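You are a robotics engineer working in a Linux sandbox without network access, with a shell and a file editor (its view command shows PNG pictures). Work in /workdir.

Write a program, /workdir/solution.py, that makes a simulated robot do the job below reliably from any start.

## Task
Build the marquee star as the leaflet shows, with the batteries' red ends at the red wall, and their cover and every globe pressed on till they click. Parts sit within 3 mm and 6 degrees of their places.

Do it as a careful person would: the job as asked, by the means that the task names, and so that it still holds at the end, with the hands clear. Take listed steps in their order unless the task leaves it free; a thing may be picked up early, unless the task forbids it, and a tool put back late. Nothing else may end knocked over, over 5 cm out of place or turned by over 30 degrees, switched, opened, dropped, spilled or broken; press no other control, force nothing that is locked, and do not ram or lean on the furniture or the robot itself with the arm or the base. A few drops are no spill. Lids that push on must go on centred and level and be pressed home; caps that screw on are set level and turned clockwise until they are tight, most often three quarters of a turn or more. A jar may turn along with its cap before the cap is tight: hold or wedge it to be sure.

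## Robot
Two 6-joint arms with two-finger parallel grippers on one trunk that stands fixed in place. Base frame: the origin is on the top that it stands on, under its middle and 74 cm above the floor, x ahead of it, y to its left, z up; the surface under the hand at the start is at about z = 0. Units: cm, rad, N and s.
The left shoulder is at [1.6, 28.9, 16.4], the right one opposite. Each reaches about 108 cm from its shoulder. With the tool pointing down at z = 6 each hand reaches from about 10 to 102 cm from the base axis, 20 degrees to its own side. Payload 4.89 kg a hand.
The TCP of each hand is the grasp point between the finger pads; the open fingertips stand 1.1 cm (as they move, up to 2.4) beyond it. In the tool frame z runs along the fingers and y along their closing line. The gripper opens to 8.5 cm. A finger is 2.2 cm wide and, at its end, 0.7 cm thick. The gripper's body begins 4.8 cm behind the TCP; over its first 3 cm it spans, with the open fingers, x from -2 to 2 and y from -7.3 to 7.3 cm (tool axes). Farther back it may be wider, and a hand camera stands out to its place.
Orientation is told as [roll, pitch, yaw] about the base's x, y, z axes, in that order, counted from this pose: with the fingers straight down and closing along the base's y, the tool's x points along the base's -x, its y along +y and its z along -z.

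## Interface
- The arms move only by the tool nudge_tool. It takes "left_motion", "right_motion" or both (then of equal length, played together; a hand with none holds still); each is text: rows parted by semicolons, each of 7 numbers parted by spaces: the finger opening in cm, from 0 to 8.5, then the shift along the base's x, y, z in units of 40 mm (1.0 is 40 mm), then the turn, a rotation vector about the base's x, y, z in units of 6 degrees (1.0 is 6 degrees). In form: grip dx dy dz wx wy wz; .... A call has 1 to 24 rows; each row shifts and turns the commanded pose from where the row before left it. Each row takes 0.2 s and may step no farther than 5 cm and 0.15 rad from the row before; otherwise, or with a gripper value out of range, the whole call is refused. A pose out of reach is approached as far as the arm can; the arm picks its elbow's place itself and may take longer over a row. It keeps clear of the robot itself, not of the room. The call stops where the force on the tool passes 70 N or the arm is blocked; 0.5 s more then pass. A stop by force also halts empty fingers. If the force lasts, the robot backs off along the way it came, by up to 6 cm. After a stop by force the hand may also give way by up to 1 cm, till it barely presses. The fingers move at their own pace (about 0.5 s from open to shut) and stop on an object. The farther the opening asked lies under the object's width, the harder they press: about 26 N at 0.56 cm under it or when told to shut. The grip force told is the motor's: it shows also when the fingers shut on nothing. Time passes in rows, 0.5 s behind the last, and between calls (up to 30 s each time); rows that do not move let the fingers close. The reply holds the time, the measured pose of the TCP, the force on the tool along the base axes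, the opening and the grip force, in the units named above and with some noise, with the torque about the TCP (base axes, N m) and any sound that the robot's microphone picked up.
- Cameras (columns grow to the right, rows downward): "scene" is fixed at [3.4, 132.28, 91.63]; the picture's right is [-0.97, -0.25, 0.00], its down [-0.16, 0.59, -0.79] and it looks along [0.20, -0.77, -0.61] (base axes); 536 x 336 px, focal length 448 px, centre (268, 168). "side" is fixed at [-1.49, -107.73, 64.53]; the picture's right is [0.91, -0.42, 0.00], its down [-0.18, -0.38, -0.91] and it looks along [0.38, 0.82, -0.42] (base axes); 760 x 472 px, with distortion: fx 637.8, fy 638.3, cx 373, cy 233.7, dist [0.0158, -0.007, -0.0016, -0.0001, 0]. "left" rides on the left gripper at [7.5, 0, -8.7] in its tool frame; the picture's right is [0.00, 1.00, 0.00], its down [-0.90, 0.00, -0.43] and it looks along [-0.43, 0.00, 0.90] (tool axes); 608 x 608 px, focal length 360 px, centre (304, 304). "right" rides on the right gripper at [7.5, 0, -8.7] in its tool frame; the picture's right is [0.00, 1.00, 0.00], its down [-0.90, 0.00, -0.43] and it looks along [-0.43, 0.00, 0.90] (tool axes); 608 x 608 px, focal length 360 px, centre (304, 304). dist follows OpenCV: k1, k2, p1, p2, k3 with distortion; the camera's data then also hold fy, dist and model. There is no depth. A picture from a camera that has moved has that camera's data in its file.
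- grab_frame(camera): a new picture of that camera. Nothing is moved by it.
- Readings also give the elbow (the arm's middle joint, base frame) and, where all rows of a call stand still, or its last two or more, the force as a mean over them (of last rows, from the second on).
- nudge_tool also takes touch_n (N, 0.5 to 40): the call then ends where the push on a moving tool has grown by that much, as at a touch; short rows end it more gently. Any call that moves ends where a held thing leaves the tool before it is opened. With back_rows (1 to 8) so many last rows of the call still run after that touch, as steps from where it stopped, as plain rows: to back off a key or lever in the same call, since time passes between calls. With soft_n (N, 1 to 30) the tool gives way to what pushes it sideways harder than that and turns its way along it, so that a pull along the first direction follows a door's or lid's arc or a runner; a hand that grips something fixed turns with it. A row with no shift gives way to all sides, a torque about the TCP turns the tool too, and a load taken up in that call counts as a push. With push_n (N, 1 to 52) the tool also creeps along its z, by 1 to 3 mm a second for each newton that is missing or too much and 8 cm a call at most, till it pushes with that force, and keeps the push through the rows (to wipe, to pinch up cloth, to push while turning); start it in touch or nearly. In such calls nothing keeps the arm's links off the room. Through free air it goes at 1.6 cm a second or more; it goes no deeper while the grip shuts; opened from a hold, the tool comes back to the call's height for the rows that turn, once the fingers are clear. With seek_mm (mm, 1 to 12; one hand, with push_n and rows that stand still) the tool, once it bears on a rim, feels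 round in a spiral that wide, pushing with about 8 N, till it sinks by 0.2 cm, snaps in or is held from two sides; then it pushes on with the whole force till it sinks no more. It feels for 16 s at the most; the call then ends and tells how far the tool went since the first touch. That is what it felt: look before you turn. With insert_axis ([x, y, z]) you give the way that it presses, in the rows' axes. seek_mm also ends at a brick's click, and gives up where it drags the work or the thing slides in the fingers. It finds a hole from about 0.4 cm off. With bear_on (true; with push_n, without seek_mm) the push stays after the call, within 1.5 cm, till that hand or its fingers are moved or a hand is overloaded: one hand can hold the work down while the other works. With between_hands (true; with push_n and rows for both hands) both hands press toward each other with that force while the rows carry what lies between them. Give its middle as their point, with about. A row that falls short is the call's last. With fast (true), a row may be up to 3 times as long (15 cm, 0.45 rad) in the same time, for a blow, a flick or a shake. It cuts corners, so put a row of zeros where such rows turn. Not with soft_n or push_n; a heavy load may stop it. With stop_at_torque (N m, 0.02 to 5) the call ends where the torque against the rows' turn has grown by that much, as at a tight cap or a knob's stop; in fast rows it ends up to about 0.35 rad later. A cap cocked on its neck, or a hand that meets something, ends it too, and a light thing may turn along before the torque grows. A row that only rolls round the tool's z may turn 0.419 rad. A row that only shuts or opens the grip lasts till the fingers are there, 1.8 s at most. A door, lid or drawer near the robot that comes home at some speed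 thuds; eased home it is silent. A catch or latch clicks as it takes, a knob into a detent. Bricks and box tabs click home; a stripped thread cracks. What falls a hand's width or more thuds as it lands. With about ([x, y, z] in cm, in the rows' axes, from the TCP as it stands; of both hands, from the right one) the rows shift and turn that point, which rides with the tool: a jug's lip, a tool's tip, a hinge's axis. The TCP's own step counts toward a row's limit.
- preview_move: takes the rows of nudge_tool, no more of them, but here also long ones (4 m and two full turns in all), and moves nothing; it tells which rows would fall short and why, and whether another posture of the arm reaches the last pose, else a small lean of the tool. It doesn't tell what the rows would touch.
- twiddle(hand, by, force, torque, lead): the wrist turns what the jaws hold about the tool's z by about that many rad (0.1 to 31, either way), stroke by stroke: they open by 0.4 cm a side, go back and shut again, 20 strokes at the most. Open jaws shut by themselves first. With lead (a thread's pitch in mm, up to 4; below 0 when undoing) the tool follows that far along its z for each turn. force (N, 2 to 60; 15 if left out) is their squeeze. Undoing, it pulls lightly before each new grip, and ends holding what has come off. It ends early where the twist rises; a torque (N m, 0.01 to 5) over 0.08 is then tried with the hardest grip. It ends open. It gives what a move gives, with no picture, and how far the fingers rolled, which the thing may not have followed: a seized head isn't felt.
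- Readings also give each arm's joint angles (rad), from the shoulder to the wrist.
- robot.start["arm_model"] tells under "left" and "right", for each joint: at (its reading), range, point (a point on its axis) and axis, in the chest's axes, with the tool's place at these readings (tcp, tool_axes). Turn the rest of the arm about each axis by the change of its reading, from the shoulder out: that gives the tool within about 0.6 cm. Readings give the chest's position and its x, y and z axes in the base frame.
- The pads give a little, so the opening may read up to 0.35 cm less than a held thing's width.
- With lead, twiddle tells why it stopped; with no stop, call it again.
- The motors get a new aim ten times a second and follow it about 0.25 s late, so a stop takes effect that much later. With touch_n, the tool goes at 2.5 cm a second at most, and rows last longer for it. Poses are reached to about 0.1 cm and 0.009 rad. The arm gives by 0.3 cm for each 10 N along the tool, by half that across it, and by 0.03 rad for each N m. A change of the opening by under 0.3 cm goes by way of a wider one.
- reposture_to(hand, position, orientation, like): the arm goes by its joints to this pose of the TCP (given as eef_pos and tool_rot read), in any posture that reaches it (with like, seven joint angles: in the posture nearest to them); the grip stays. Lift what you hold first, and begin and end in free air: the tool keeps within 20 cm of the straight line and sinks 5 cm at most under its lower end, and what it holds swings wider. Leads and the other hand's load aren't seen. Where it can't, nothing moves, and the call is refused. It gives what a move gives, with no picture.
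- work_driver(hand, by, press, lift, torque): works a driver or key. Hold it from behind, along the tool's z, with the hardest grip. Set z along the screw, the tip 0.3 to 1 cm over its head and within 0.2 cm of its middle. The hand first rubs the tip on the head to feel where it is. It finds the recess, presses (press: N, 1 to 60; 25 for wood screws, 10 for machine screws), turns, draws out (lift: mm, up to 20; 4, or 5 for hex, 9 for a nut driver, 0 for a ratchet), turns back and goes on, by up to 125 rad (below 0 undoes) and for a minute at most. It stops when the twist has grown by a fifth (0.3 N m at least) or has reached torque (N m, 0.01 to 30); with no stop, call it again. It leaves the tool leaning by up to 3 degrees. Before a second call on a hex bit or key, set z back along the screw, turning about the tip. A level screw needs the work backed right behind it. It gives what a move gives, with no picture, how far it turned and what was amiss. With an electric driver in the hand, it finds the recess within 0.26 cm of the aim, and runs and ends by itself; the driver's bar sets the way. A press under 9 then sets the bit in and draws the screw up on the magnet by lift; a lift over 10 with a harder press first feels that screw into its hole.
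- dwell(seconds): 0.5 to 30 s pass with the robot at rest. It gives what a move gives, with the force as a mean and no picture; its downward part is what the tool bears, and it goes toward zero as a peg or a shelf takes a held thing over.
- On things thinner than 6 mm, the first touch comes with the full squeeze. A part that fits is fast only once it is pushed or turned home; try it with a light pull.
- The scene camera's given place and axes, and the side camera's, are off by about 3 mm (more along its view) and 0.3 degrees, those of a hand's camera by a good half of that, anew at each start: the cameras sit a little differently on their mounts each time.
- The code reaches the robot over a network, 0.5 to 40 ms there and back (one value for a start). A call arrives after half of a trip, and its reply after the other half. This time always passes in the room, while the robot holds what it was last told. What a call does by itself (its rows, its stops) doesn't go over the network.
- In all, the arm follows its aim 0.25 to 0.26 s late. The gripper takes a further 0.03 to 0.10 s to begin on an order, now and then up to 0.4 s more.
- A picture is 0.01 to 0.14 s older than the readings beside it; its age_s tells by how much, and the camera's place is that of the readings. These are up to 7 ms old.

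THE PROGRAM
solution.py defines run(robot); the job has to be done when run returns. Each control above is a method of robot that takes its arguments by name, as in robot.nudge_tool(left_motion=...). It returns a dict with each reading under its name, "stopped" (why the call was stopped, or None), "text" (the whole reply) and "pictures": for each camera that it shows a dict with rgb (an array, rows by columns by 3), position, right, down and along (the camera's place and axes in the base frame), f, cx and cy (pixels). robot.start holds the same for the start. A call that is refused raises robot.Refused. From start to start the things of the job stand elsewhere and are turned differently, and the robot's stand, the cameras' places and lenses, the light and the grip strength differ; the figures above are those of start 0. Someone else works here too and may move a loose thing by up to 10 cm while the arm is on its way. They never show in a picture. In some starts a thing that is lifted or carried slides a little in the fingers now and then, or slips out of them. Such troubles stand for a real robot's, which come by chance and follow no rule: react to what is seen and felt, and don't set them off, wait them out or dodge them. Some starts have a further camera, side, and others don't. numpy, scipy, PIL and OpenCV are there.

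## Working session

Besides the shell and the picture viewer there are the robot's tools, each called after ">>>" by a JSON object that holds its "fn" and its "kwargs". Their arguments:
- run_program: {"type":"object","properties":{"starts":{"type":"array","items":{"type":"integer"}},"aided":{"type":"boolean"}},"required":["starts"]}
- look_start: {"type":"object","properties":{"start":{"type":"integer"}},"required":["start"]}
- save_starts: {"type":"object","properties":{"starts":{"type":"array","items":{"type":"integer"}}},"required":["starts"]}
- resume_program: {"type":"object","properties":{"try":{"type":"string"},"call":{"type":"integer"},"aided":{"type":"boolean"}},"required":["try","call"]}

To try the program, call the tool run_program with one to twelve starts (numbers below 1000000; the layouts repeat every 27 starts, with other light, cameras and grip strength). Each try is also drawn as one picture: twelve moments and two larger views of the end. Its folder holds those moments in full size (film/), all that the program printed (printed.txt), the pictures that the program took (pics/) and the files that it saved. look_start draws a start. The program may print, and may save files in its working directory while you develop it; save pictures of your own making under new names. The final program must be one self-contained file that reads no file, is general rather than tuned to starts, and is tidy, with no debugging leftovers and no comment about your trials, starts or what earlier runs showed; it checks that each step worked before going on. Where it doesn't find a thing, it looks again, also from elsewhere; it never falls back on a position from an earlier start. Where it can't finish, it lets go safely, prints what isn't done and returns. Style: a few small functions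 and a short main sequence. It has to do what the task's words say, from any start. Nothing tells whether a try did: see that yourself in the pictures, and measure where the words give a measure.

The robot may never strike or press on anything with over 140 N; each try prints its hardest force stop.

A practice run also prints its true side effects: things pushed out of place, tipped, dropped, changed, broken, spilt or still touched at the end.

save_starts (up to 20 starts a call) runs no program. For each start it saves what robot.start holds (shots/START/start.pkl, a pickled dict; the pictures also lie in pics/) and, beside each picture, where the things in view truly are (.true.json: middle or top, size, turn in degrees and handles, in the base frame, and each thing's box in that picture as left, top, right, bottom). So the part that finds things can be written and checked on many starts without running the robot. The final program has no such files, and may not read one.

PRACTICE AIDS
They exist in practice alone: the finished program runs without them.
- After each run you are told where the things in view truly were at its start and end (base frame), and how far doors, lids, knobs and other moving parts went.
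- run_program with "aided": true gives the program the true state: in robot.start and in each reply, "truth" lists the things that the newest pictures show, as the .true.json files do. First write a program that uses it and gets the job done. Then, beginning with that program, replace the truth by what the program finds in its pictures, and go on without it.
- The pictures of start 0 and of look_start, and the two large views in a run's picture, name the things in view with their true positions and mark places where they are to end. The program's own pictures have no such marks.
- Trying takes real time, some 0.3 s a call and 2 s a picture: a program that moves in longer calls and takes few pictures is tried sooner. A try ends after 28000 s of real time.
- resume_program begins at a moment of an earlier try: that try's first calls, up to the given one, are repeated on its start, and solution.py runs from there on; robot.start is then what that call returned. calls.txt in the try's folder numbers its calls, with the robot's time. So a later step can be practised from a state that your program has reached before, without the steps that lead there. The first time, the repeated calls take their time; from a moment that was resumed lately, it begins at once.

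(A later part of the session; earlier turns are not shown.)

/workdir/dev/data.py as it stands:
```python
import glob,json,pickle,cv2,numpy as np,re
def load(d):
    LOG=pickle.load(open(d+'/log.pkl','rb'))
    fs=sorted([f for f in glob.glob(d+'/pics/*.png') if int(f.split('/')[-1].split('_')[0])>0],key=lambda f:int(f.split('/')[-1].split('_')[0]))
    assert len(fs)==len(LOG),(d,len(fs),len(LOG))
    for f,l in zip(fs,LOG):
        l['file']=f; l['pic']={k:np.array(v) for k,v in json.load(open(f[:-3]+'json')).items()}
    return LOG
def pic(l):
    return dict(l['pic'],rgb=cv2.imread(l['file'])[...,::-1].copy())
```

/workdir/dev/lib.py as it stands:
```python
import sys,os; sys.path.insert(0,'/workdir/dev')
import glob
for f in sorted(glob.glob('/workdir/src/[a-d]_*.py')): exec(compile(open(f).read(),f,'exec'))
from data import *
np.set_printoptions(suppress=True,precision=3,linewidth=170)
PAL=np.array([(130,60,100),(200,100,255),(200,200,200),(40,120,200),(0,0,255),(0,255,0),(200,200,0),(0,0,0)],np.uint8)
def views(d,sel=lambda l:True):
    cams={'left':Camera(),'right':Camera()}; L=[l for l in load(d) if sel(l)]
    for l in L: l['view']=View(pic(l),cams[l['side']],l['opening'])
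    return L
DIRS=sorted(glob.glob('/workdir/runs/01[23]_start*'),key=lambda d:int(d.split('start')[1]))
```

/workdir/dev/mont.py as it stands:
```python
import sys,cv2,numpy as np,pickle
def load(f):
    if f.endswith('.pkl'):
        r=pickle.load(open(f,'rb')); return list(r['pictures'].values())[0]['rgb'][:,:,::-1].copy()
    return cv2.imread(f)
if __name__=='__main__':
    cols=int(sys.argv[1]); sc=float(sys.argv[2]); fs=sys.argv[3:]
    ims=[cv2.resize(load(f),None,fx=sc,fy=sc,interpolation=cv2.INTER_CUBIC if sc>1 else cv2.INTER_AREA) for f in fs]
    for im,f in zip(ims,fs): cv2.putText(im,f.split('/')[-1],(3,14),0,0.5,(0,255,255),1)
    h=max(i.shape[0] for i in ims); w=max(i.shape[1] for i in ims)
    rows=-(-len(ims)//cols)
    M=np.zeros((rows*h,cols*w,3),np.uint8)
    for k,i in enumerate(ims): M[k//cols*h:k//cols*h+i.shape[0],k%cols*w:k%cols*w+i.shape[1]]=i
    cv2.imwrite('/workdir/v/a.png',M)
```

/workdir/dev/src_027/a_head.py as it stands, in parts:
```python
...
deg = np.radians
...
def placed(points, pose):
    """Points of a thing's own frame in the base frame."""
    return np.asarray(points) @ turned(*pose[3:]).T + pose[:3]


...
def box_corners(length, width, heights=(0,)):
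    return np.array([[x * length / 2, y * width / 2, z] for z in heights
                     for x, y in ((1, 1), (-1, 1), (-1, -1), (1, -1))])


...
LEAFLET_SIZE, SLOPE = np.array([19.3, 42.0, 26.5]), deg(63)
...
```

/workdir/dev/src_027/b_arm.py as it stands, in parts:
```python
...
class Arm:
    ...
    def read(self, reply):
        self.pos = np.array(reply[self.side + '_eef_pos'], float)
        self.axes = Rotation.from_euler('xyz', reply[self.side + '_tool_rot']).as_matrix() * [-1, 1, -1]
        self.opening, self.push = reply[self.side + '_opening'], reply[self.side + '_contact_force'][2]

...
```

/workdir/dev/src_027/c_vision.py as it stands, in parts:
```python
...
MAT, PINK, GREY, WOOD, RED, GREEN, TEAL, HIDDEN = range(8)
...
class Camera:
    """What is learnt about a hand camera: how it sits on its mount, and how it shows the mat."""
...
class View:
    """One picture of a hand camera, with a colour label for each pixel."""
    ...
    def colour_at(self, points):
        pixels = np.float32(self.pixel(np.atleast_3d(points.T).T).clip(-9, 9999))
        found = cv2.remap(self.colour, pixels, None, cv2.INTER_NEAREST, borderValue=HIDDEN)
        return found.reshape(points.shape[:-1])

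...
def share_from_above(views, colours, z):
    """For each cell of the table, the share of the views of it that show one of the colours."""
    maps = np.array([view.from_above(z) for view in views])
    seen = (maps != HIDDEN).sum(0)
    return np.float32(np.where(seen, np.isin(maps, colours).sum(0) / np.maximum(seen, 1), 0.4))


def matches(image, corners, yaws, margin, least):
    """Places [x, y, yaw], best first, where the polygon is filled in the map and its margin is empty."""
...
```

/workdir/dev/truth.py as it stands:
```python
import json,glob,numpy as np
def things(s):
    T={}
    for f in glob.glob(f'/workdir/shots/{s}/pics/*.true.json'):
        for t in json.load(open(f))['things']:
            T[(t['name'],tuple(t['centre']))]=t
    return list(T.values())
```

```bash
cd /workdir; grep -E "TROUBLE|choose|shut|held|pressed|STEP|strayed|leaflet|SHORT|stopp|block" runs/028_start93/trace.txt | cut -c1-250 | awk '/STEP 2/,/STEP 3/'; echo; sed -n '/STEP 13/,$p' runs/028_start93/trace.txt | cut -c1-330 | head -30
```

```text
 121  207 STEP 2 cover real 402
 122  207   choose grip a cover cost 0.99 [ 16.04 -19.02   2.7  -25.5    0.  ] clear 5.02 [ 16.04 -19.02   0.21 154.5    0.  ] q0.98 ready
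 126  214   choose grip a cover cost 0.11 [ 16.02 -19.     2.69 -25.4    0.  ] clear 5.01 [ 16.02 -19.     0.19 154.6    0.  ] q1.00 ready
 130  225    shut 1.21 [ 15.97 -18.96   2.86]
 133  230    nudge r {} [24.68 -1.89 12.13] F [-0.2 -0.6  0.6] op 0.0 stopped in row 15 (right hand): the held thing left the tool; the comm 
 133  230 TROUBLE the cover left the fingers
 185  324   strayed []
 185  324   leaflet [ 77.25 -15.27   0.     2.     0.  ] star [ 35.65  17.02   0.   355.44   0.  ] real 570
 186  324   choose grip a cover cost 0.93 [21.26 -8.19  3.72  6.35  0.  ] clear 3.17 [21.26 -8.19  1.22  6.35  0.  ] q0.91 ready
 198  378 TROUBLE there is no way to grip a cover
 250  477   strayed []
 250  477   leaflet [56.   21.05  0.   -6.    0.  ] star [ 35.64  17.05   0.   355.45   0.  ] real 774
 251  477   choose grip a cover cost 0.96 [21.27 -8.23  3.86  6.44  0.  ] clear 3.44 [ 21.27  -8.23   1.36 186.44   0.  ] q0.89 ready
 263  526 TROUBLE there is no way to grip a cover
 315  622   strayed []
 315  622   leaflet [56.  21.3  0.  -6.   0. ] star [ 35.65  17.04   0.   355.46   0.  ] real 971
 316  622   choose grip a cover cost 0.82 [21.28 -8.23  3.63  6.34  0.  ] clear 3.41 [ 21.28  -8.23   1.13 186.34   0.  ] q0.94 ready
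 328  672 TROUBLE there is no way to grip a cover
 380  772   strayed []
 380  772   leaflet [ 77.25 -24.77   0.     2.     0.  ] star [ 35.65  17.04   0.   355.43   0.  ] real 1170
 381  772   choose grip a cover cost 0.87 [21.28 -8.23  3.63  6.3   0.  ] clear 3.10 [21.28 -8.23  1.13  6.3   0.  ] q0.93 ready
 394  820   choose grip a cover cost 0.28 [21.28 -8.2   3.65  6.49  0.  ] clear 3.11 [ 21.28  -8.2    1.15 186.49   0.  ] q0.93 ready
 399  839    shut 1.22 [21.27 -8.17  3.64]
 403  845   held [-0.09  0.07  2.51] change [-0.09  0.07  0.01] turn 0.03 q0.99/1 pitch -0.5
 424  870   pressed True off [-0.01  0.04 -0.05] yaw 0.15
 427  874 STEP 3 face real 1272

 775 1393 STEP 13 pink globe real 2051
 776 1393   choose grip a pink globe cost 1.55 [68.22 22.83  3.61 45.    0.  ] clear 9.00 [68.22 22.83  2.19  0.    0.  ] q0.77 ready
 781 1402    nudge r {} [68.15 23.05 13.28] F [-6.7  1.2  2.8] op 8.44  SHORT , approached as far as the arm can: row 2 (row 2: joint 3 at its end (1 is at the shoulder 
 781 1402 TROUBLE the right hand was stopped on its way
 782 1403    nudge r {} [68.17 22.74 14.43] F [-2.   0.7  0.8] op 8.6  SHORT , approached as far as the arm can: row 1 (row 1: joint 3 at its end (1 is at the shoulder 
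 782 1403 TROUBLE the right hand was stopped on its way
 783 1404    nudge r {} [68.1  22.61 15.52] F [-3.   0.3  2.1] op 8.56  SHORT , approached as far as the arm can: row 1 (row 1: joint 3 at its end (1 is at the shoulder 
 783 1404 TROUBLE the right hand was stopped on its way
 784 1404    nudge r {} [67.94 22.48 16.53] F [-1.8  0.3  1.3] op 8.51  SHORT , approached as far as the arm can: row 1 (row 1: joint 3 at its end (1 is at the shoulder 
 784 1404 TROUBLE the right hand was stopped on its way
 785 1405    nudge r {} [67.86 22.38 17.39] F [ 0.6 -0.7 -0.3] op 8.51  SHORT , approached as far as the arm can: row 1 (row 1: joint 3 at its end (1 is at the shoulder 
 785 1405 TROUBLE the right hand was stopped on its way
 786 1406    nudge r {} [67.64 22.17 18.5 ] F [-0.1  0.8 -0.6] op 8.51  SHORT , approached as far as the arm can: row 1 (row 1: joint 3 at its end (1 is at the shoulder 
 786 1406 TROUBLE the right hand was stopped on its way
 787 1407    nudge r {} [67.55 22.06 19.56] F [-0.3  0.3  0.4] op 8.51  SHORT , approached as far as the arm can: row 1 (row 1: joint 3 at its end (1 is at the shoulder 
 787 1407 TROUBLE the right hand was stopped on its way
 787 1407 END pics 119 real 2069
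```

View /workdir/runs/028_start93/film.png

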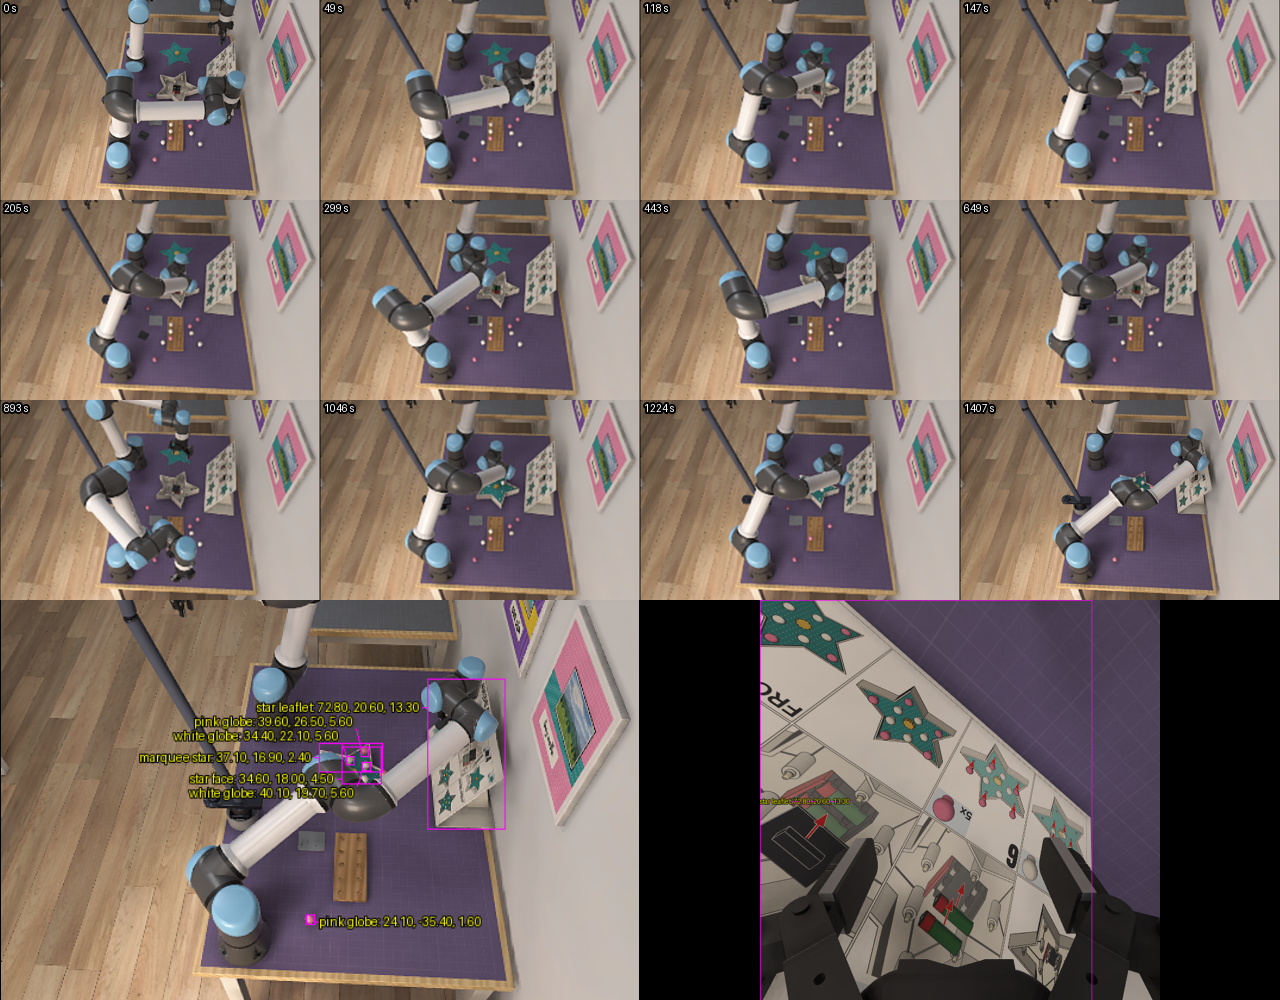

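```bash
cd /workdir; grep -H "left the fingers" runs/*/printed.txt | grep -v "runs/02[56]"; echo; for f in runs/02[478]*/trace.txt; do echo -n "$f: "; grep -o "leaflet \[[^]]*\]" $f | tr -s ' ' | tr '\n' ' '; echo; done; echo; grep -E "TROUBLE|choose|shut|held|pressed|STEP|strayed|SHORT|stopp|block" runs/028_start110/trace.txt | cut -c1-250 | awk '/STEP 2/,/STEP 3/'; grep -o "cover \[[^;]*" runs/028_start110/trace.txt
```

```text
runs/024_start59/printed.txt:Fitting a face: the face left the fingers.
runs/024_start78/printed.txt:Fitting a cover: the cover left the fingers.
runs/028_start110/printed.txt:Fitting a cover: the cover left the fingers.
runs/028_start93/printed.txt:Fitting a cover: the cover left the fingers.

runs/024_start54/trace.txt: leaflet [54.01 0.41 0. 10. 0. ] 
runs/024_start56/trace.txt: leaflet [55. 13.03 0. -4. 0. ] 
runs/024_start58/trace.txt: leaflet [59. 8.5 0. 0. 0. ] 
runs/024_start59/trace.txt: leaflet [56. -0.52 0. 2. 0. ] 
runs/024_start62/trace.txt: leaflet [51. 22.77 0. -2. 0. ] leaflet [51.25 23.27 0. -2. 0. ] leaflet [51. 22.77 0. -2. 0. ] leaflet [51.25 23.02 0. -2. 0. ] leaflet [51.25 23.27 0. -2. 0. ] leaflet [51. 22.77 0. -2. 0. ] 
runs/024_start78/trace.txt: leaflet [58.75 15.48 0. 2. 0. ] leaflet [59. 15.48 0. 2. 0. ] 
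runs/024_start79/trace.txt: leaflet [54.26 16.63 0. 14. 0. ] 
runs/027_start101/trace.txt: leaflet [56.75 6.23 0. 2. 0. ] 
runs/027_start102/trace.txt: leaflet [56.25 21.02 0. -2. 0. ] 
runs/027_start103/trace.txt: leaflet [57.5 2.22 0. 4. 0. ] 
runs/027_start104/trace.txt: leaflet [55.25 8.02 0. -2. 0. ] 
runs/027_start84/trace.txt: leaflet [57.5 14.98 0. 2. 0. ] 
runs/027_start87/trace.txt: leaflet [48.75 4.7 0. 6. 0. ] 
runs/027_start88/trace.txt: leaflet [57.75 17.97 0. 4. 0. ] 
runs/027_start90/trace.txt: leaflet [51. 5.47 0. 4. 0. ] 
runs/027_start91/trace.txt: leaflet [ 54.02 -14.11 0. -16. 0. ] leaflet [ 54.27 -13.86 0. -16. 0. ] 
runs/027_start92/trace.txt: leaflet [52.75 14.27 0. -2. 0. ] 
runs/027_start96/trace.txt: leaflet [49.26 27.66 0. 10. 0. ] leaflet [49.01 27.91 0. 10. 0. ] 
runs/027_start99/trace.txt: leaflet [55.25 21.8 0. -6. 0. ] leaflet [ 77. -13. 0. 0. 0.] leaflet [55.5 22.05 0. -6. 0. ] leaflet [55.5 22.05 0. -6. 0. ] leaflet [ 77.25 -14.77 0. 2. 0. ] leaflet [55.5 22.05 0. -6. 0. ] 
runs/028_start105/trace.txt: leaflet [59.25 15.73 0. 2. 0. ] leaflet [59. 15.73 0. 2. 0. ] 
runs/028_start106/trace.txt: leaflet [54.51 16.38 0. 14. 0. ] leaflet [ 77.25 -23.77 0. 2. 0. ] 
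runs/028_start107/trace.txt: leaflet [57.25 5.02 0. -2. 0. ] 
runs/028_start108/trace.txt: leaflet [54.51 0.66 0. 10. 0. ] 
runs/028_start109/trace.txt: leaflet [55. 10.5 0. 0. 0. ] 
runs/028_start110/trace.txt: leaflet [54.75 12.78 0. -4. 0. ] leaflet [54.75 13.03 0. -4. 0. ] leaflet [54.75 12.78 0. -4. 0. ] leaflet [54.75 12.78 0. -4. 0. ] leaflet [54.75 13.03 0. -4. 0. ] leaflet [54.75 12.78 0. -4. 0. ] 
runs/028_start126/trace.txt: leaflet [55.25 21.55 0. -6. 0. ] leaflet [ 76.75 -13. 0. 0. 0. ] leaflet [55.25 21.78 0. -4. 0. ] leaflet [55.25 21.53 0. -4. 0. ] leaflet [ 77.25 -13.5 0. 0. 0. ] leaflet [55.25 21.78 0. -4. 0. ] 
runs/028_start93/trace.txt: leaflet [56. 21.05 0. -6. 0. ] leaflet [ 77.25 -15.27 0. 2. 0. ] leaflet [56. 21.05 0. -6. 0. ] leaflet [56. 21.3 0. -6. 0. ] leaflet [ 77.25 -24.77 0. 2. 0. ] 
runs/028_start94/trace.txt: leaflet [57. 11.77 0. -2. 0. ] leaflet [57. 12.02 0. -2. 0. ] 
runs/028_start95/trace.txt: leaflet [55. 4.73 0. 2. 0. ] 
runs/028_start97/trace.txt: leaflet [52.25 6. 0. 0. 0. ] leaflet [52.25 6.25 0. 0. 0. ] 
runs/028_start98/trace.txt: leaflet [ 76.75 -29.5 0. 0. 0. ] leaflet [54.75 6.57 0. -8. 0. ] 

 140  238 STEP 2 cover real 462
 145  238   choose grip a cover cost 3.59 [ 22.75 -28.75   2.9   87.9   15.  ] clear 3.20 [ 22.73 -29.12   0.2   87.9    0.  ] q1.00 RELAY lean 15
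 152  244   choose grip a cover cost 2.95 [ 22.78 -28.71   3.01  87.68  15.  ] clear 3.39 [ 22.76 -29.08   0.31  87.68   0.  ] q1.00 RELAY lean 15
 156  255    shut 1.18 [ 22.81 -28.69   3.07]
 158  256   choose put the cover down cost 0.00 [ 45.34 -47.15   3.   -24.    15.  ] clear 8.23 [ 45.  -47.    0.3 336.    0. ] q1.00 RELAY lean 15
 162  270    nudge r {'touch_n': 2} [ 45.3  -47.12   3.62] F [-0.5 -0.8 -0.3] op 1.18 stopped in row 8 (right hand): the force on the tool changed by as muc 
 165  272   choose grip a cover cost 0.04 [ 45.  -47.    2.8 -24.    0. ] clear 6.47 [ 45.  -47.    0.3 336.    0. ] q1.00 ready
 168  274   choose grip a cover cost 0.02 [ 45.08 -47.07   2.74 -23.82   0.  ] clear 6.48 [ 45.08 -47.07   0.24 156.18   0.  ] q1.00 ready
 172  284    shut 1.2 [ 45.15 -47.02   2.81]
 175  290    nudge r {} [ 44.16 -11.48  12.18] F [ 0.3 -0.1 -0.3] op 0.0 stopped in row 14 (right hand): the held thing left the tool; the comm 
 175  290 TROUBLE the cover left the fingers
 226  381   strayed []
 227  381   choose grip a cover cost 0.56 [ 42.07 -14.73   3.4  -18.69   0.  ] clear 2.12 [ 42.07 -14.73   0.9  161.31   0.  ] q0.98 ready
 239  436 TROUBLE there is no way to grip a cover  2: the arm would meet the robot's body; shor  11: the arm would meet the robot's body; sho
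 291  534   strayed []
 292  534   choose grip a cover cost 0.88 [ 42.1  -14.69   3.41 -19.13   0.  ] clear 2.03 [ 42.1  -14.69   0.91 160.87   0.  ] q0.87 ready
 304  590 TROUBLE there is no way to grip a cover  2: the arm would meet the robot's body; shor  11: the arm would meet the robot's body; sho
 356  690   strayed []
 357  690   choose grip a cover cost 0.78 [ 42.08 -14.7    3.29 -19.22   0.  ] clear 2.01 [ 42.08 -14.7    0.79 160.78   0.  ] q0.90 ready
 369  746 TROUBLE there is no way to grip a cover  2: the arm would meet the robot's body; shor  11: the arm would meet the robot's body; sho
 421  844   strayed []
 422  844   choose grip a cover cost 0.63 [ 42.07 -14.71   3.46 -18.73   0.  ] clear 2.01 [ 42.07 -14.71   0.96 161.27   0.  ] q0.96 ready
 434  900 TROUBLE there is no way to grip a cover  2: the arm would meet the robot's body; shor  11: the arm would meet the robot's body; sho
 486  998   strayed []
 487  998   choose grip a cover cost 0.88 [ 42.09 -14.69   3.32 -19.24   0.  ] clear 2.08 [ 42.09 -14.69   0.82 160.76   0.  ] q0.87 ready
 499 1053 TROUBLE there is no way to grip a cover  2: the arm would meet the robot's body; shor  11: the arm would meet the robot's body; sho
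cover [ 22.7 -29.1   0.2  87.9   0. ] 1.00
cover [ 42.1 -14.7   0.9 161.3   0. ] 0.98
cover [ 42.1 -14.7   0.9 160.9   0. ] 0.87
cover [ 42.1 -14.7   0.8 160.8   0. ] 0.90
cover [ 42.1 -14.7   1.  161.3   0. ] 0.96
cover [ 42.1 -14.7   0.8 160.8   0. ] 0.87
```

```bash
cd /workdir; grep -E "TROUBLE|choose|shut|held|pressed|STEP|strayed|SHORT|stopp|block" runs/028_start126/trace.txt | cut -c1-200 | awk '/STEP 8/,/STEP 9/' | head -44
```

```text
 381  595 STEP 8 white globe real 978
 384  595   choose grip a white globe cost 6.26 [ 20.63 -12.91   2.8   41.16   0.  ] clear 1.03 [  20.63  -12.91    1.38 -138.84   73.  ] q0.92 RELAY lean 0
 389  599   choose grip a white globe cost 5.74 [ 20.67 -12.92   2.83  41.06   0.  ] clear 1.07 [  20.67  -12.92    1.41 -138.94   73.  ] q0.92 RELAY lean 0
 394  609    shut 2.41 [ 20.67 -13.01   2.75]
 396  611   choose put the white globe down cost 0.00 [ 21.   -16.     2.72  36.     0.  ] clear 3.54 [ 21.  -16.    1.3 216.   73. ] q1.00 RELAY lean 0
 399  618    nudge r {'touch_n': 2} [ 20.98 -15.95   2.74] F [0.8 0.3 0. ] op 2.41 stopped in row 14 (right hand): the force on the tool changed by as mu 
 402  621   choose grip a white globe cost 5.50 [ 21.   -16.     2.72  36.     0.  ] clear 3.50 [ 21.  -16.    1.3 216.   73. ] q1.00 RELAY lean 0
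 405  623   choose grip a white globe cost 5.74 [ 21.09 -15.96   2.7   36.68   0.  ] clear 3.47 [  21.09  -15.96    1.28 -143.32   73.  ] q0.92 RELAY lean 0
 410  633    shut 2.43 [ 21.02 -15.99   2.68]
 412  634   choose put the white globe down cost 0.00 [ 21.   -16.     2.72  36.     0.  ] clear 3.54 [ 21.  -16.    1.3 216.   73. ] q1.00 RELAY lean 0
 415  643    nudge r {'touch_n': 2} [ 21.03 -15.93   2.64] F [ 0.1 -0.4  0. ] op 2.43 stopped in row 15 (right hand): the force on the tool changed by as mu 
 418  646   choose grip a white globe cost 5.50 [ 21.   -16.     2.72  36.     0.  ] clear 3.50 [ 21.  -16.    1.3 216.   73. ] q1.00 RELAY lean 0
 421  648   choose grip a white globe cost 5.83 [ 21.07 -15.84   2.81  33.91   0.  ] clear 3.54 [  21.07  -15.84    1.39 -146.09   73.  ] q0.89 RELAY lean 0
 426  658    shut 2.44 [ 21.1  -15.84   2.74]
 428  660   choose put the white globe down cost 0.00 [ 21.   -16.     2.72  36.     0.  ] clear 3.54 [ 21.  -16.    1.3 216.   73. ] q1.00 RELAY lean 0
 431  668    nudge r {'touch_n': 2} [ 21.02 -16.01   2.62] F [ 0.7 -0.1  0. ] op 2.44 stopped in row 15 (right hand): the force on the tool changed by as mu 
 434  671   choose grip a white globe cost 5.50 [ 21.   -16.     2.72  36.     0.  ] clear 3.50 [ 21.  -16.    1.3 216.   73. ] q1.00 RELAY lean 0
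 437  672   choose grip a white globe cost 5.80 [ 21.03 -16.02   2.79  36.3    0.  ] clear 3.57 [  21.03  -16.02    1.37 -143.7    73.  ] q0.90 RELAY lean 0
 442  682    shut 2.44 [ 21.02 -16.01   2.74]
 444  684   choose put the white globe down cost 0.00 [ 21.   -16.     2.72  36.     0.  ] clear 3.54 [ 21.  -16.    1.3 216.   73. ] q1.00 RELAY lean 0
 447  692    nudge r {'touch_n': 2} [ 20.92 -16.05   2.74] F [0.8 0.  0.7] op 2.44 stopped in row 14 (right hand): the force on the tool changed by as mu 
 449  695 TROUBLE the white globe can only be gripped askew
 501  789   strayed []
 502  789   choose grip a white globe cost 6.30 [ 20.97 -16.1    2.63  35.34   0.  ] clear 3.25 [  20.97  -16.1     1.21 -144.66   73.  ] q0.96 RELAY lean 0
 506  810   choose grip a white globe cost 5.83 [ 20.97 -16.02   2.83  35.52   0.  ] clear 3.22 [  20.97  -16.02    1.41 -144.48   73.  ] q0.89 RELAY lean 0
 511  820    shut 2.45 [ 20.99 -16.05   2.76]
 513  821   choose put the white globe down cost 0.00 [ 21.   -16.     2.72  36.     0.  ] clear 3.28 [ 21.  -16.    1.3 216.   73. ] q1.00 RELAY lean 0
 516  829    nudge r {'touch_n': 2} [ 21.04 -15.87   2.75] F [ 0.2 -0.4  0.5] op 2.45 stopped in row 13 (right hand): the force on the tool changed by as mu 
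 519  832   choose grip a white globe cost 5.50 [ 21.   -16.     2.72  36.     0.  ] clear 3.18 [ 21.  -16.    1.3 216.   73. ] q1.00 RELAY lean 0
 522  834   choose grip a white globe cost 5.71 [ 21.04 -15.82   2.78  34.72   0.  ] clear 3.07 [  21.04  -15.82    1.36 -145.28   73.  ] q0.93 RELAY lean 0
 527  844    shut 2.38 [ 20.94 -15.71   2.89]
 529  846   choose put the white globe down cost 0.01 [ 22.   -16.     2.72  36.     0.  ] clear 3.61 [ 22.  -16.    1.3 216.   73. ] q1.00 RELAY lean 0
 532  854    nudge r {'touch_n': 2} [ 21.95 -15.95   2.76] F [-0.3  0.2 -0.6] op 2.38 stopped in row 14 (right hand): the force on the tool changed by as mu 
 535  856   choose grip a white globe cost 5.51 [ 22.   -16.     2.72  36.     0.  ] clear 3.55 [ 22.  -16.    1.3 216.   73. ] q1.00 RELAY lean 0
 538  858   choose grip a white globe cost 5.74 [ 22.03 -15.95   2.71  35.98   0.  ] clear 3.54 [  22.03  -15.95    1.29 -144.02   73.  ] q0.92 RELAY lean 0
 543  868    shut 2.39 [ 22.02 -15.94   2.68]
 545  870   choose put the white globe down cost 0.01 [ 22.   -16.     2.72  36.     0.  ] clear 3.61 [ 22.  -16.    1.3 216.   73. ] q1.00 RELAY lean 0
 548  878    nudge r {'touch_n': 2} [ 21.99 -15.98   2.62] F [ 0.5 -0.2  1.3] op 2.39 stopped in row 15 (right hand): the force on the tool changed by as mu 
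 551  881   choose grip a white globe cost 5.51 [ 22.   -16.     2.72  36.     0.  ] clear 3.55 [ 22.  -16.    1.3 216.   73. ] q1.00 RELAY lean 0
 554  882   choose grip a white globe cost 5.74 [ 22.   -15.99   2.72  35.45   0.  ] clear 3.56 [  22.    -15.99    1.3  -144.55   73.  ] q0.92 RELAY lean 0
 559  892    shut 2.43 [ 22.05 -15.99   2.71]
 561  894   choose put the white globe down cost 0.01 [ 22.   -16.     2.72  36.     0.  ] clear 3.61 [ 22.  -16.    1.3 216.   73. ] q1.00 RELAY lean 0
 564  902    nudge r {'touch_n': 2} [ 22.03 -15.99   2.64] F [0.  0.3 0.2] op 2.43 stopped in row 15 (right hand): the force on the tool changed by as mu 
 566  905 TROUBLE the white globe can only be gripped askew
```

```bash
cd /workdir; cat > /tmp/s.py <<'EOF'
import re,glob,numpy as np
for f in sorted(glob.glob('runs/0[12]*/trace.txt')):
    if re.search('runs/02[56]',f): continue
    name=None; out=[]
    for l in open(f):
        m=re.search(r'STEP (\d+) (\w+)',l)
        if m: name=m.group(1)+m.group(2)[:4]
        m=re.search(r'change \[(.*?)\] turn (\S+) q(\S+) pitch (\S+)',l)
        if m:
            c=np.array(m.group(1).split(),float)
            if abs(c).max()>0.27 or (abs(float(m.group(2)))>2 and name[-4:] in('batt','cove','face')): out.append('%s %s t%s p%s'%(name,c,m.group(2),m.group(4)))
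        if 'left the fingers' in l: out.append(name+' OUT')
    if out and f>'runs/019': print(f.split('/')[1],' | '.join(out)[:420])
EOF
python /tmp/s.py; sed -n 1,30p dev/t2.py; cat runs/028_start110/pics/005_left.json; ls runs/028_start110/pics/*.png | xargs -n1 basename | tr '\n' ' ' | cut -c1-900
```

```text
024_start59 3face [-0.11 -0.04  0.66] t0.09 p-0.3 | 3face OUT
024_start78 2cove OUT | 13pink [ 0.09  0.02 -0.37] t0.00 p0.4
027_start101 1batt [-0.28  0.05  0.03] t0.35 p0.2 | 10pink [ 0.06 -0.12 -0.3 ] t0.00 p0.2
027_start90 4whit [0.02 0.   0.48] t0.00 p-0.7
028_start106 0batt [-0.32  0.04 -0.  ] t-0.53 p0.3 | 8whit [ 0.14 -0.08 -0.29] t0.00 p-0.9
028_start107 8whit [ 0.28 -0.03 -0.31] t0.00 p-5.2 | 8whit [-0.09  0.01  0.31] t0.00 p-2.7
028_start109 2cove [-0.28 -0.07  0.15] t-0.07 p0.5
028_start110 2cove OUT
028_start93 2cove OUT | 3face [-0.07 -0.02  0.62] t-0.08 p-0.1 | 9pink [ 0.08 -0.14 -0.29] t0.00 p-1.7
028_start95 9pink [ 0.06  0.05 -0.33] t0.00 p0.7
exec(open('/workdir/dev/lib.py').read())
import time
from truth import things
from multiprocessing import Pool
def kind(t): return {'green battery':'battery','battery cover':'cover'}.get(t['name'],t['name'])
def tpose(t):
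    c=np.array(t['centre']); k=kind(t)
    if 'globe' in k and not t['tilt']: c[2]=2.05 if c[2]<1.9 else 2.65
    if k=='battery': c[2]=.725
    if k=='cover': c[2]=.3
    return c
def one(d):
    out=[]; n=int(d.split('start')[1])
    L=views(d,lambda l:l['side']=='right'); m=np.load(d+'/mount.npy')
    for l in L: l['view'].camera.mount=m; l['view'].set_mount(m)
    T=[t for t in things(n%27) if kind(t) in('battery','cover','pink globe','white globe')]
    lt=[t for t in things(n%27) if 'leaflet' in t['name']][0]; ly=deg(lt['yaw']+90); leaf=Leaflet(np.r_[np.array(lt['centre'][:2])-9.65*heading(ly),0,ly,0])
    seen={i:0 for i in range(len(T))}; t0=time.time(); E=[]; ES=[]
    for j,l in enumerate(L):
        v=l['view']; P=[*find_globes(v,False),*find_batteries(v,False),*find_covers(v,False)]
        hit=False
        for p in P:
            dd=[np.linalg.norm(v.on_level(p.pose[:3],tpose(t)[2])[:2]-tpose(t)[:2])+(kind(t)!=p.name)*9 for t in T]; i=int(np.argmin(dd)); t=T[i]
            if not -.7<p.pose[2]<7.5: continue
            if dd[i]>1.0: out.append('  FALSE %d %s %s %s q%.2f%s'%(j,l['tag'][:6],p.name,p.pose[:3].round(1),p.quality,' leaf' if leaf.covers(np.linspace(p.pose[:3],v.eye,30)) else '')); continue
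            if l['tag']=='survey': seen[i]+=1; ES.append(p.pose[2]-tpose(t)[2])
            if 'globe' in p.name and bool(p.pose[4])!=bool(t['tilt']) and l['tag']=='survey': out.append('  tilt? %d %s %s'%(j,p.name,p.pose))
            if 'target' in l and gap(l['target']['centre'],t['centre'])<.5:
                hit=True; e=p.pose[:3]-tpose(t); ey=np.degrees(wrap(p.pose[3]-deg(t['yaw']),PI if p.name=='cover' else 2*PI))
                if 'globe' in p.name and bool(p.pose[4])!=bool(t['tilt']): out.append('  TILT %d %s %s'%(j,p.name,p.pose))
{"position": [40.43, 25.62, 40.86], "right": [0.0874, 0.9962, 0.0006], "down": [0.9005, -0.0793, 0.4275], "along": [0.4258, -0.0368, -0.9041], "f": 359.7, "cx": 304.0, "cy": 304.0, "age_s": 0.11}000_left.png 000_right.png 000_scene.png 000_side.png 005_left.png 008_left.png 012_left.png 015_left.png 022_right.png 025_right.png 029_right.png 032_right.png 036_right.png 039_right.png 043_right.png 047_right.png 051_right.png 056_right.png 068_right.png 105_right.png 124_right.png 135_right.png 172_right.png 194_right.png 209_left.png 212_left.png 215_left.png 218_left.png 224_right.png 227_right.png 230_right.png 234_right.png 237_right.png 240_right.png 243_right.png 248_right.png 252_right.png 256_right.png 259_right.png 264_right.png 267_right.png 270_right.png 274_right.png 281_left.png 284_left.png 287_left.png 290_left.png 295_right.png 299_right.png 302_right.png 305_right.png 308_right.png 311_right.png 314_right.png 319_right.png 323_right.png 326_right.png 329_right.png 334_right.png 337_right.png 340_right.png 343_right.png 350_left.png 353_left.png 356_left.png 359_lef
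```

```bash
cd /workdir; ls runs/028_start93/pics/*.png | xargs -n1 basename | tr '\n' ' ' | cut -c300-900; python dev/mont.py 4 0.65 runs/028_start110/pics/{264,267,270,274}_right.png $(ls runs/028_start93/pics/*_right.png | sed -n 28,31p)
```

```text
ng 164_left.png 167_left.png 170_left.png 173_left.png 179_right.png 182_right.png 185_right.png 189_right.png 192_right.png 195_right.png 198_right.png 203_right.png 207_right.png 211_right.png 214_right.png 219_right.png 222_right.png 225_right.png 229_right.png 236_left.png 239_left.png 242_left.png 245_left.png 251_right.png 254_right.png 257_right.png 260_right.png 263_right.png 267_right.png 270_right.png 274_right.png 279_right.png 282_right.png 285_right.png 290_right.png 293_right.png 296_right.png 299_right.png 306_left.png 309_left.png 312_left.png 315_left.png 321_right.png 324_righ
```

View /workdir/v/a.png

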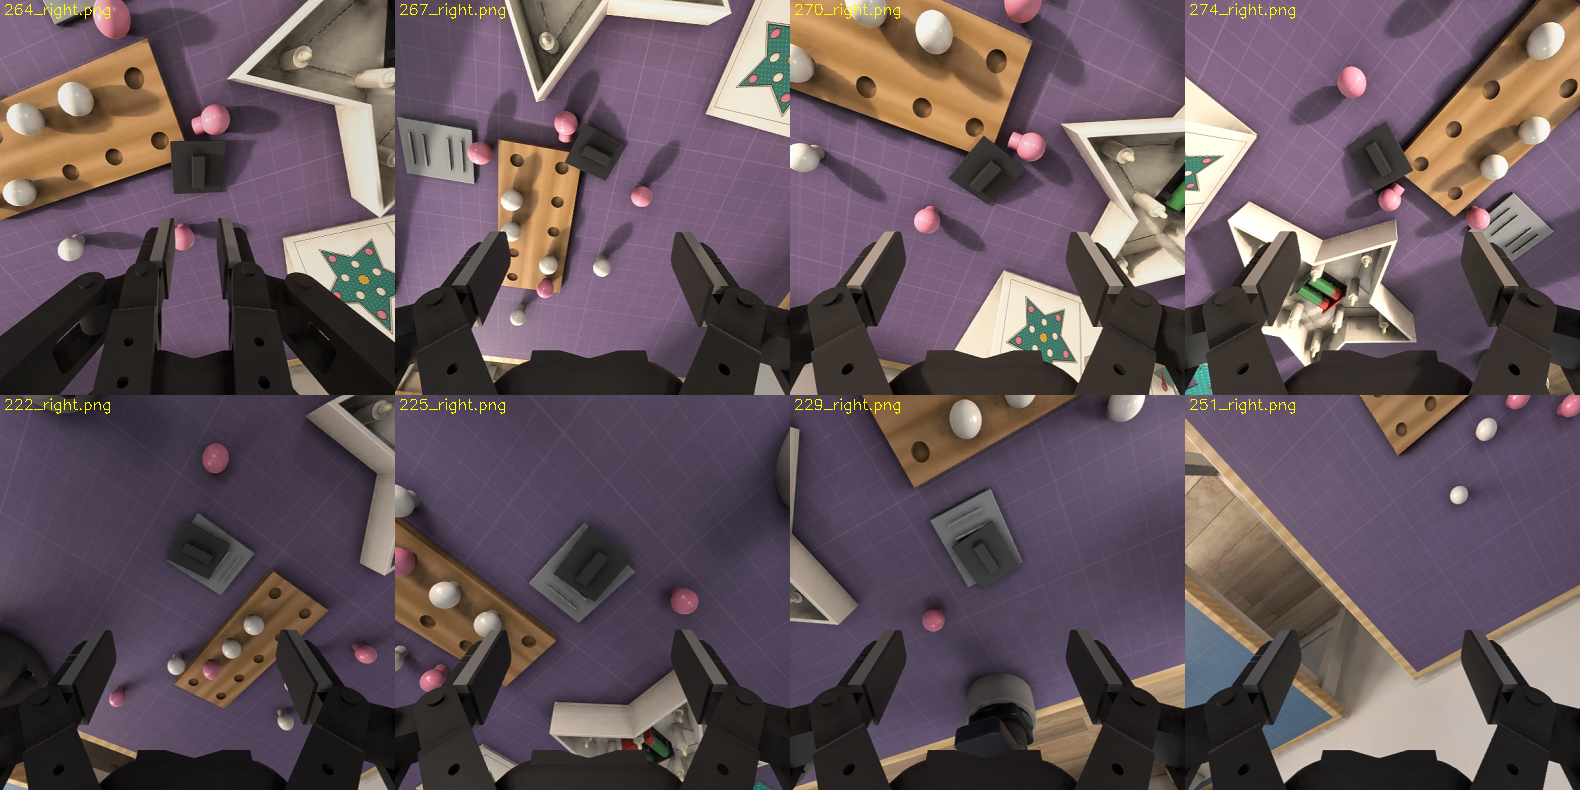

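```bash
cd /workdir; cat dev/lib.py; cat > dev/rv.py <<'EOF'
# views from run folders
import glob, json, re, sys, os
exec(''.join(open(f).read() for f in sorted(glob.glob('/workdir/src/[a-z]_*.py'))))
np.set_printoptions(suppress=True, precision=2, linewidth=200)
def pic(f):
    p = json.load(open(f[:-4] + '.json')); p['rgb'] = cv2.imread(f)[:, :, ::-1]; return p
def mount_of(d):
    for l in open(d + '/trace.txt'):
        m = re.search(r'rim [5-9]\d* .*q\S+ \[(.*)\]', l) or re.search(r'rim 1\d .*q\S+ \[(.*)\]', l)
        if m: return np.array(m.group(1).split(), float) / [1, 1, 1, 57, 57, 57]
    return np.zeros(6)
def surveys(d):
    """lists of picture files: 3-4 left ones at survey height, then the right ones at that height"""
    out, cur = [], None
    for f in sorted(glob.glob(d + '/pics/*_left.png') + glob.glob(d + '/pics/*_right.png'), key=lambda f: int(os.path.basename(f).split('_')[0])):
        if '/000_' in f: continue
        high = json.load(open(f[:-4] + '.json'))['position'][2] > 33
        if high and 'left' in os.path.basename(f) and (cur is None or 'right' in os.path.basename(cur[-1])): cur = []; out.append(cur)
        if high and cur is not None: cur.append(f)
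        if not high: cur = None
    return out
def views_of(files, d=None, opening=8.5):
    cams = {'left': Camera(), 'right': Camera()}
    if d: cams['right'].mount = mount_of(d)
    return [View(pic(f), cams['left' if f.endswith('left.png') else 'right'], opening) for f in files]
EOF
cat > dev/t_leaf.py <<'EOF'
exec(open('/workdir/dev/rv.py').read())
from multiprocessing import Pool
def one(d):
    out=[]
    for files in surveys(d)[:3]:
        views=views_of(files)
        covered = np.float32(share_from_above(views, [MAT], 0) < 0.45)
        front = box_corners(8, LEAFLET_SIZE[1]) + [4, 0, 0]
        up, side = np.mgrid[1:10:0.5, -20:20:0.5].reshape(2, -1)
        res=[]
        for x, y, yaw in matches(covered, front, deg(np.arange(-40, 41, 2)), 2.5, 0.3):
            pose = np.array([x, y, 0, yaw, 0])
            colours = np.array([view.colour_at(placed(np.c_[up / 2, side, up], pose)) for view in views])
            seen = max(1,(colours != HIDDEN).sum())
            g,t=np.isin(colours, [GREY, TEAL]).sum()/seen,(colours == TEAL).sum()/seen
            if g>0.7 and t>0.008: res.append('(%.0f %.0f %.0f g%.2f t%.3f n%d)'%(x,y,np.degrees(yaw),g,t,seen/100))
        out.append('%s %d %s'%(d[-9:],len(files),' '.join(res)[:200]))
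    return out
with Pool(2) as p:
    for o in p.map(one,sorted(glob.glob('/workdir/runs/02[478]_*'))): print('\n'.join(o))
EOF
time python dev/t_leaf.py
```

```text
import sys,os; sys.path.insert(0,'/workdir/dev')
import glob
for f in sorted(glob.glob('/workdir/src/[a-d]_*.py')): exec(compile(open(f).read(),f,'exec'))
from data import *
np.set_printoptions(suppress=True,precision=3,linewidth=170)
PAL=np.array([(130,60,100),(200,100,255),(200,200,200),(40,120,200),(0,0,255),(0,255,0),(200,200,0),(0,0,0)],np.uint8)
def views(d,sel=lambda l:True):
    cams={'left':Camera(),'right':Camera()}; L=[l for l in load(d) if sel(l)]
    for l in L: l['view']=View(pic(l),cams[l['side']],l['opening'])
    return L
DIRS=sorted(glob.glob('/workdir/runs/01[23]_start*'),key=lambda d:int(d.split('start')[1]))
4_start54 10 (54 0 10 g0.97 t0.062 n39) (78 -32 0 g0.91 t0.065 n13) (78 -32 0 g0.91 t0.066 n13) (78 -32 0 g0.94 t0.067 n13) (78 -28 0 g0.90 t0.122 n14) (78 -28 0 g0.93 t0.122 n14)
4_start54 1 
4_start56 10 (56 13 -4 g0.96 t0.092 n41)
4_start56 1 
4_start58 10 (60 8 0 g0.97 t0.070 n31)
4_start59 10 (56 -0 2 g0.97 t0.090 n35) (78 -36 0 g0.90 t0.079 n11) (57 -9 2 g0.86 t0.085 n29)
4_start59 3 
4_start59 10 (56 -1 2 g0.97 t0.093 n38) (78 -31 0 g0.93 t0.016 n14) (78 -37 0 g0.92 t0.011 n13) (78 -36 0 g0.91 t0.011 n13) (78 -36 0 g0.92 t0.013 n13) (78 -36 0 g0.92 t0.013 n13) (78 -36 0 g0.92 t0.015 n13) (78 -
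4_start62 10 (52 23 -2 g0.97 t0.102 n48)
4_start62 10 (52 23 -2 g0.96 t0.069 n53) (74 -24 0 g0.91 t0.009 n18)
4_start62 10 (52 23 -2 g0.97 t0.084 n40)
4_start78 10 (59 16 2 g0.97 t0.073 n33)
4_start78 10 (59 16 2 g0.97 t0.060 n44) (78 -22 2 g0.93 t0.039 n16) (78 -22 -2 g0.92 t0.037 n16) (78 -27 0 g0.93 t0.008 n15) (77 -25 0 g0.91 t0.015 n16) (78 -25 0 g0.93 t0.023 n15)
4_start79 10 (55 17 14 g0.96 t0.062 n42)
4_start79 2 
_start101 10 (57 6 2 g0.97 t0.103 n35)
_start101 1 
_start102 10 (57 21 -2 g0.96 t0.099 n40)
_start102 1 
_start103 10 (58 2 4 g0.97 t0.067 n34) (78 -26 0 g0.89 t0.100 n14) (78 -26 0 g0.90 t0.099 n14) (78 -26 0 g0.90 t0.103 n14) (78 -34 0 g0.90 t0.008 n12) (78 -34 0 g0.90 t0.010 n12) (78 -34 0 g0.90 t0.011 n12) (78 -3
_start104 10 (56 8 -2 g0.97 t0.088 n38) (78 -28 0 g0.87 t0.010 n14)
7_start84 10 (58 15 2 g0.96 t0.077 n36)
7_start84 2 
7_start87 10 (49 5 6 g0.96 t0.084 n42) (74 -29 0 g0.92 t0.020 n15) (74 -28 0 g0.92 t0.022 n15)
7_start88 10 (58 18 4 g0.96 t0.058 n35)
7_start88 1 
7_start90 10 (52 6 4 g0.96 t0.078 n42)
7_start91 10 (54 -14 -16 g0.96 t0.099 n31) (78 -45 0 g0.90 t0.009 n10) (78 -44 0 g0.90 t0.009 n10) (78 -44 0 g0.90 t0.008 n10) (78 -43 0 g0.90 t0.008 n10) (78 -43 0 g0.91 t0.008 n11) (78 -45 0 g0.91 t0.009 n10) (7
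7_start91 12 (54 -14 -16 g0.97 t0.093 n37) (4 -54 2 g0.88 t0.195 n11) (4 -57 0 g1.00 t0.273 n7) (-6 -34 40 g0.93 t0.178 n26) (-3 -38 40 g0.97 t0.209 n26)
7_start92 10 (53 14 -2 g0.96 t0.093 n45)
7_start96 10 (50 28 10 g0.96 t0.087 n51)
7_start96 12 (50 28 10 g0.96 t0.100 n56)
7_start99 10 (56 22 -6 g0.96 t0.108 n43)
7_start99 12 (78 -13 0 g0.89 t0.090 n15) (78 -13 0 g0.93 t0.081 n14) (56 22 -6 g0.96 t0.091 n53) (78 -1 0 g0.90 t0.095 n14) (78 -1 0 g0.90 t0.092 n14) (78 -0 0 g0.90 t0.093 n14) (78 -0 0 g0.90 t0.091 n14) (78 0 0 
7_start99 12 (78 -15 0 g0.92 t0.025 n14) (56 22 -6 g0.97 t0.099 n33)
_start105 10 (60 16 2 g0.97 t0.059 n32)
_start105 12 (60 16 2 g0.96 t0.055 n42) (78 -22 2 g0.89 t0.035 n16) (78 -22 -2 g0.87 t0.034 n16) (78 -25 0 g0.87 t0.010 n15) (78 -25 0 g0.87 t0.011 n15) (78 -25 0 g0.87 t0.015 n15) (-10 -27 18 g0.93 t0.145 n21)
_start106 10 (55 16 14 g0.96 t0.081 n41)
_start106 2 
_start106 12 (78 -24 -2 g0.81 t0.041 n18) (78 -24 2 g0.85 t0.037 n18) (78 -24 -2 g0.83 t0.042 n18) (78 -24 2 g0.88 t0.038 n18) (78 -26 0 g0.87 t0.009 n17) (78 -26 0 g0.87 t0.010 n17) (55 17 14 g0.96 t0.075 n72)
_start107 10 (58 5 -2 g0.97 t0.081 n34) (77 -29 2 g0.83 t0.055 n14) (78 -29 -2 g0.90 t0.066 n13)
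_start108 10 (55 1 10 g0.97 t0.073 n39) (77 -32 2 g0.84 t0.056 n13) (78 -32 -2 g0.92 t0.072 n12) (77 -27 4 g0.87 t0.109 n14) (78 -26 -4 g0.90 t0.134 n14)
_start108 1 
_start109 10 (56 10 0 g0.96 t0.090 n40) (56 3 0 g0.86 t0.077 n39) (78 -4 2 g0.89 t0.084 n15) (78 -4 -2 g0.88 t0.083 n15) (78 -7 0 g0.87 t0.084 n14) (78 -7 0 g0.87 t0.086 n14)
_start109 1 
_start110 10 (55 13 -4 g0.96 t0.061 n41) (78 -4 2 g0.86 t0.045 n15) (78 -3 -2 g0.86 t0.041 n15) (77 -7 0 g0.85 t0.046 n14) (77 -7 0 g0.85 t0.044 n14) (77 -7 0 g0.85 t0.046 n14) (78 -7 0 g0.86 t0.045 n14) (78 -7 0 
_start110 12 (55 13 -4 g0.96 t0.084 n64) (66 12 -4 g0.95 t0.031 n37)
_start110 12 (55 13 -4 g0.96 t0.092 n40) (-10 -33 22 g0.83 t0.020 n4)
_start126 10 (56 22 -6 g0.96 t0.110 n43) (54 7 -6 g0.70 t0.100 n40)
_start126 1 
_start126 12 (78 -14 2 g0.87 t0.089 n15) (78 -13 -2 g0.86 t0.077 n15) (78 -18 2 g0.86 t0.084 n16) (78 -17 -2 g0.86 t0.073 n16) (78 -17 2 g0.87 t0.088 n16) (78 -16 -2 g0.86 t0.074 n16) (77 -26 0 g0.77 t0.018 n15) (
8_start93 10 (56 21 -6 g0.96 t0.106 n41)
8_start93 12 (78 -15 2 g0.88 t0.095 n15) (78 -15 -2 g0.87 t0.087 n15) (78 -18 2 g0.87 t0.093 n16) (78 -18 -2 g0.87 t0.079 n16) (56 21 -6 g0.96 t0.090 n56) (78 2 2 g0.90 t0.090 n15) (78 2 -2 g0.90 t0.096 n15) (78 -
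8_start93 12 (56 21 -6 g0.97 t0.090 n31) (78 -16 2 g0.88 t0.015 n14) (78 -16 -2 g0.88 t0.012 n14)
8_start94 10 (58 12 -2 g0.97 t0.093 n36) (78 -4 0 g0.87 t0.074 n15) (78 -4 0 g0.87 t0.073 n15) (78 -4 0 g0.90 t0.074 n15) (78 -8 0 g0.88 t0.078 n14) (78 -7 0 g0.87 t0.077 n14) (78 -7 0 g0.87 t0.077 n14) (78 -7 0 g
8_start94 12 (57 12 -2 g0.96 t0.086 n52)
8_start95 10 (56 5 2 g0.97 t0.080 n39) (78 -29 0 g0.89 t0.057 n13)
8_start95 1 
8_start97 10 (53 6 0 g0.96 t0.093 n42)
8_start97 13 (53 6 0 g0.97 t0.092 n55)
8_start98 10 (77 -30 0 g0.89 t0.038 n14) (78 -30 0 g0.93 t0.031 n13) (55 6 -8 g0.96 t0.081 n39) (54 0 -8 g0.89 t0.070 n38) (78 -3 2 g0.95 t0.082 n14) (78 -3 -2 g0.93 t0.086 n15) (77 -8 0 g0.92 t0.097 n14) (77 -7 0
8_start98 1 
8_start98 12 (55 6 -8 g0.97 t0.076 n56) (78 -18 0 g0.84 t0.023 n25)
real	2m14.413s
user	3m49.557s
sys	0m11.647s
```

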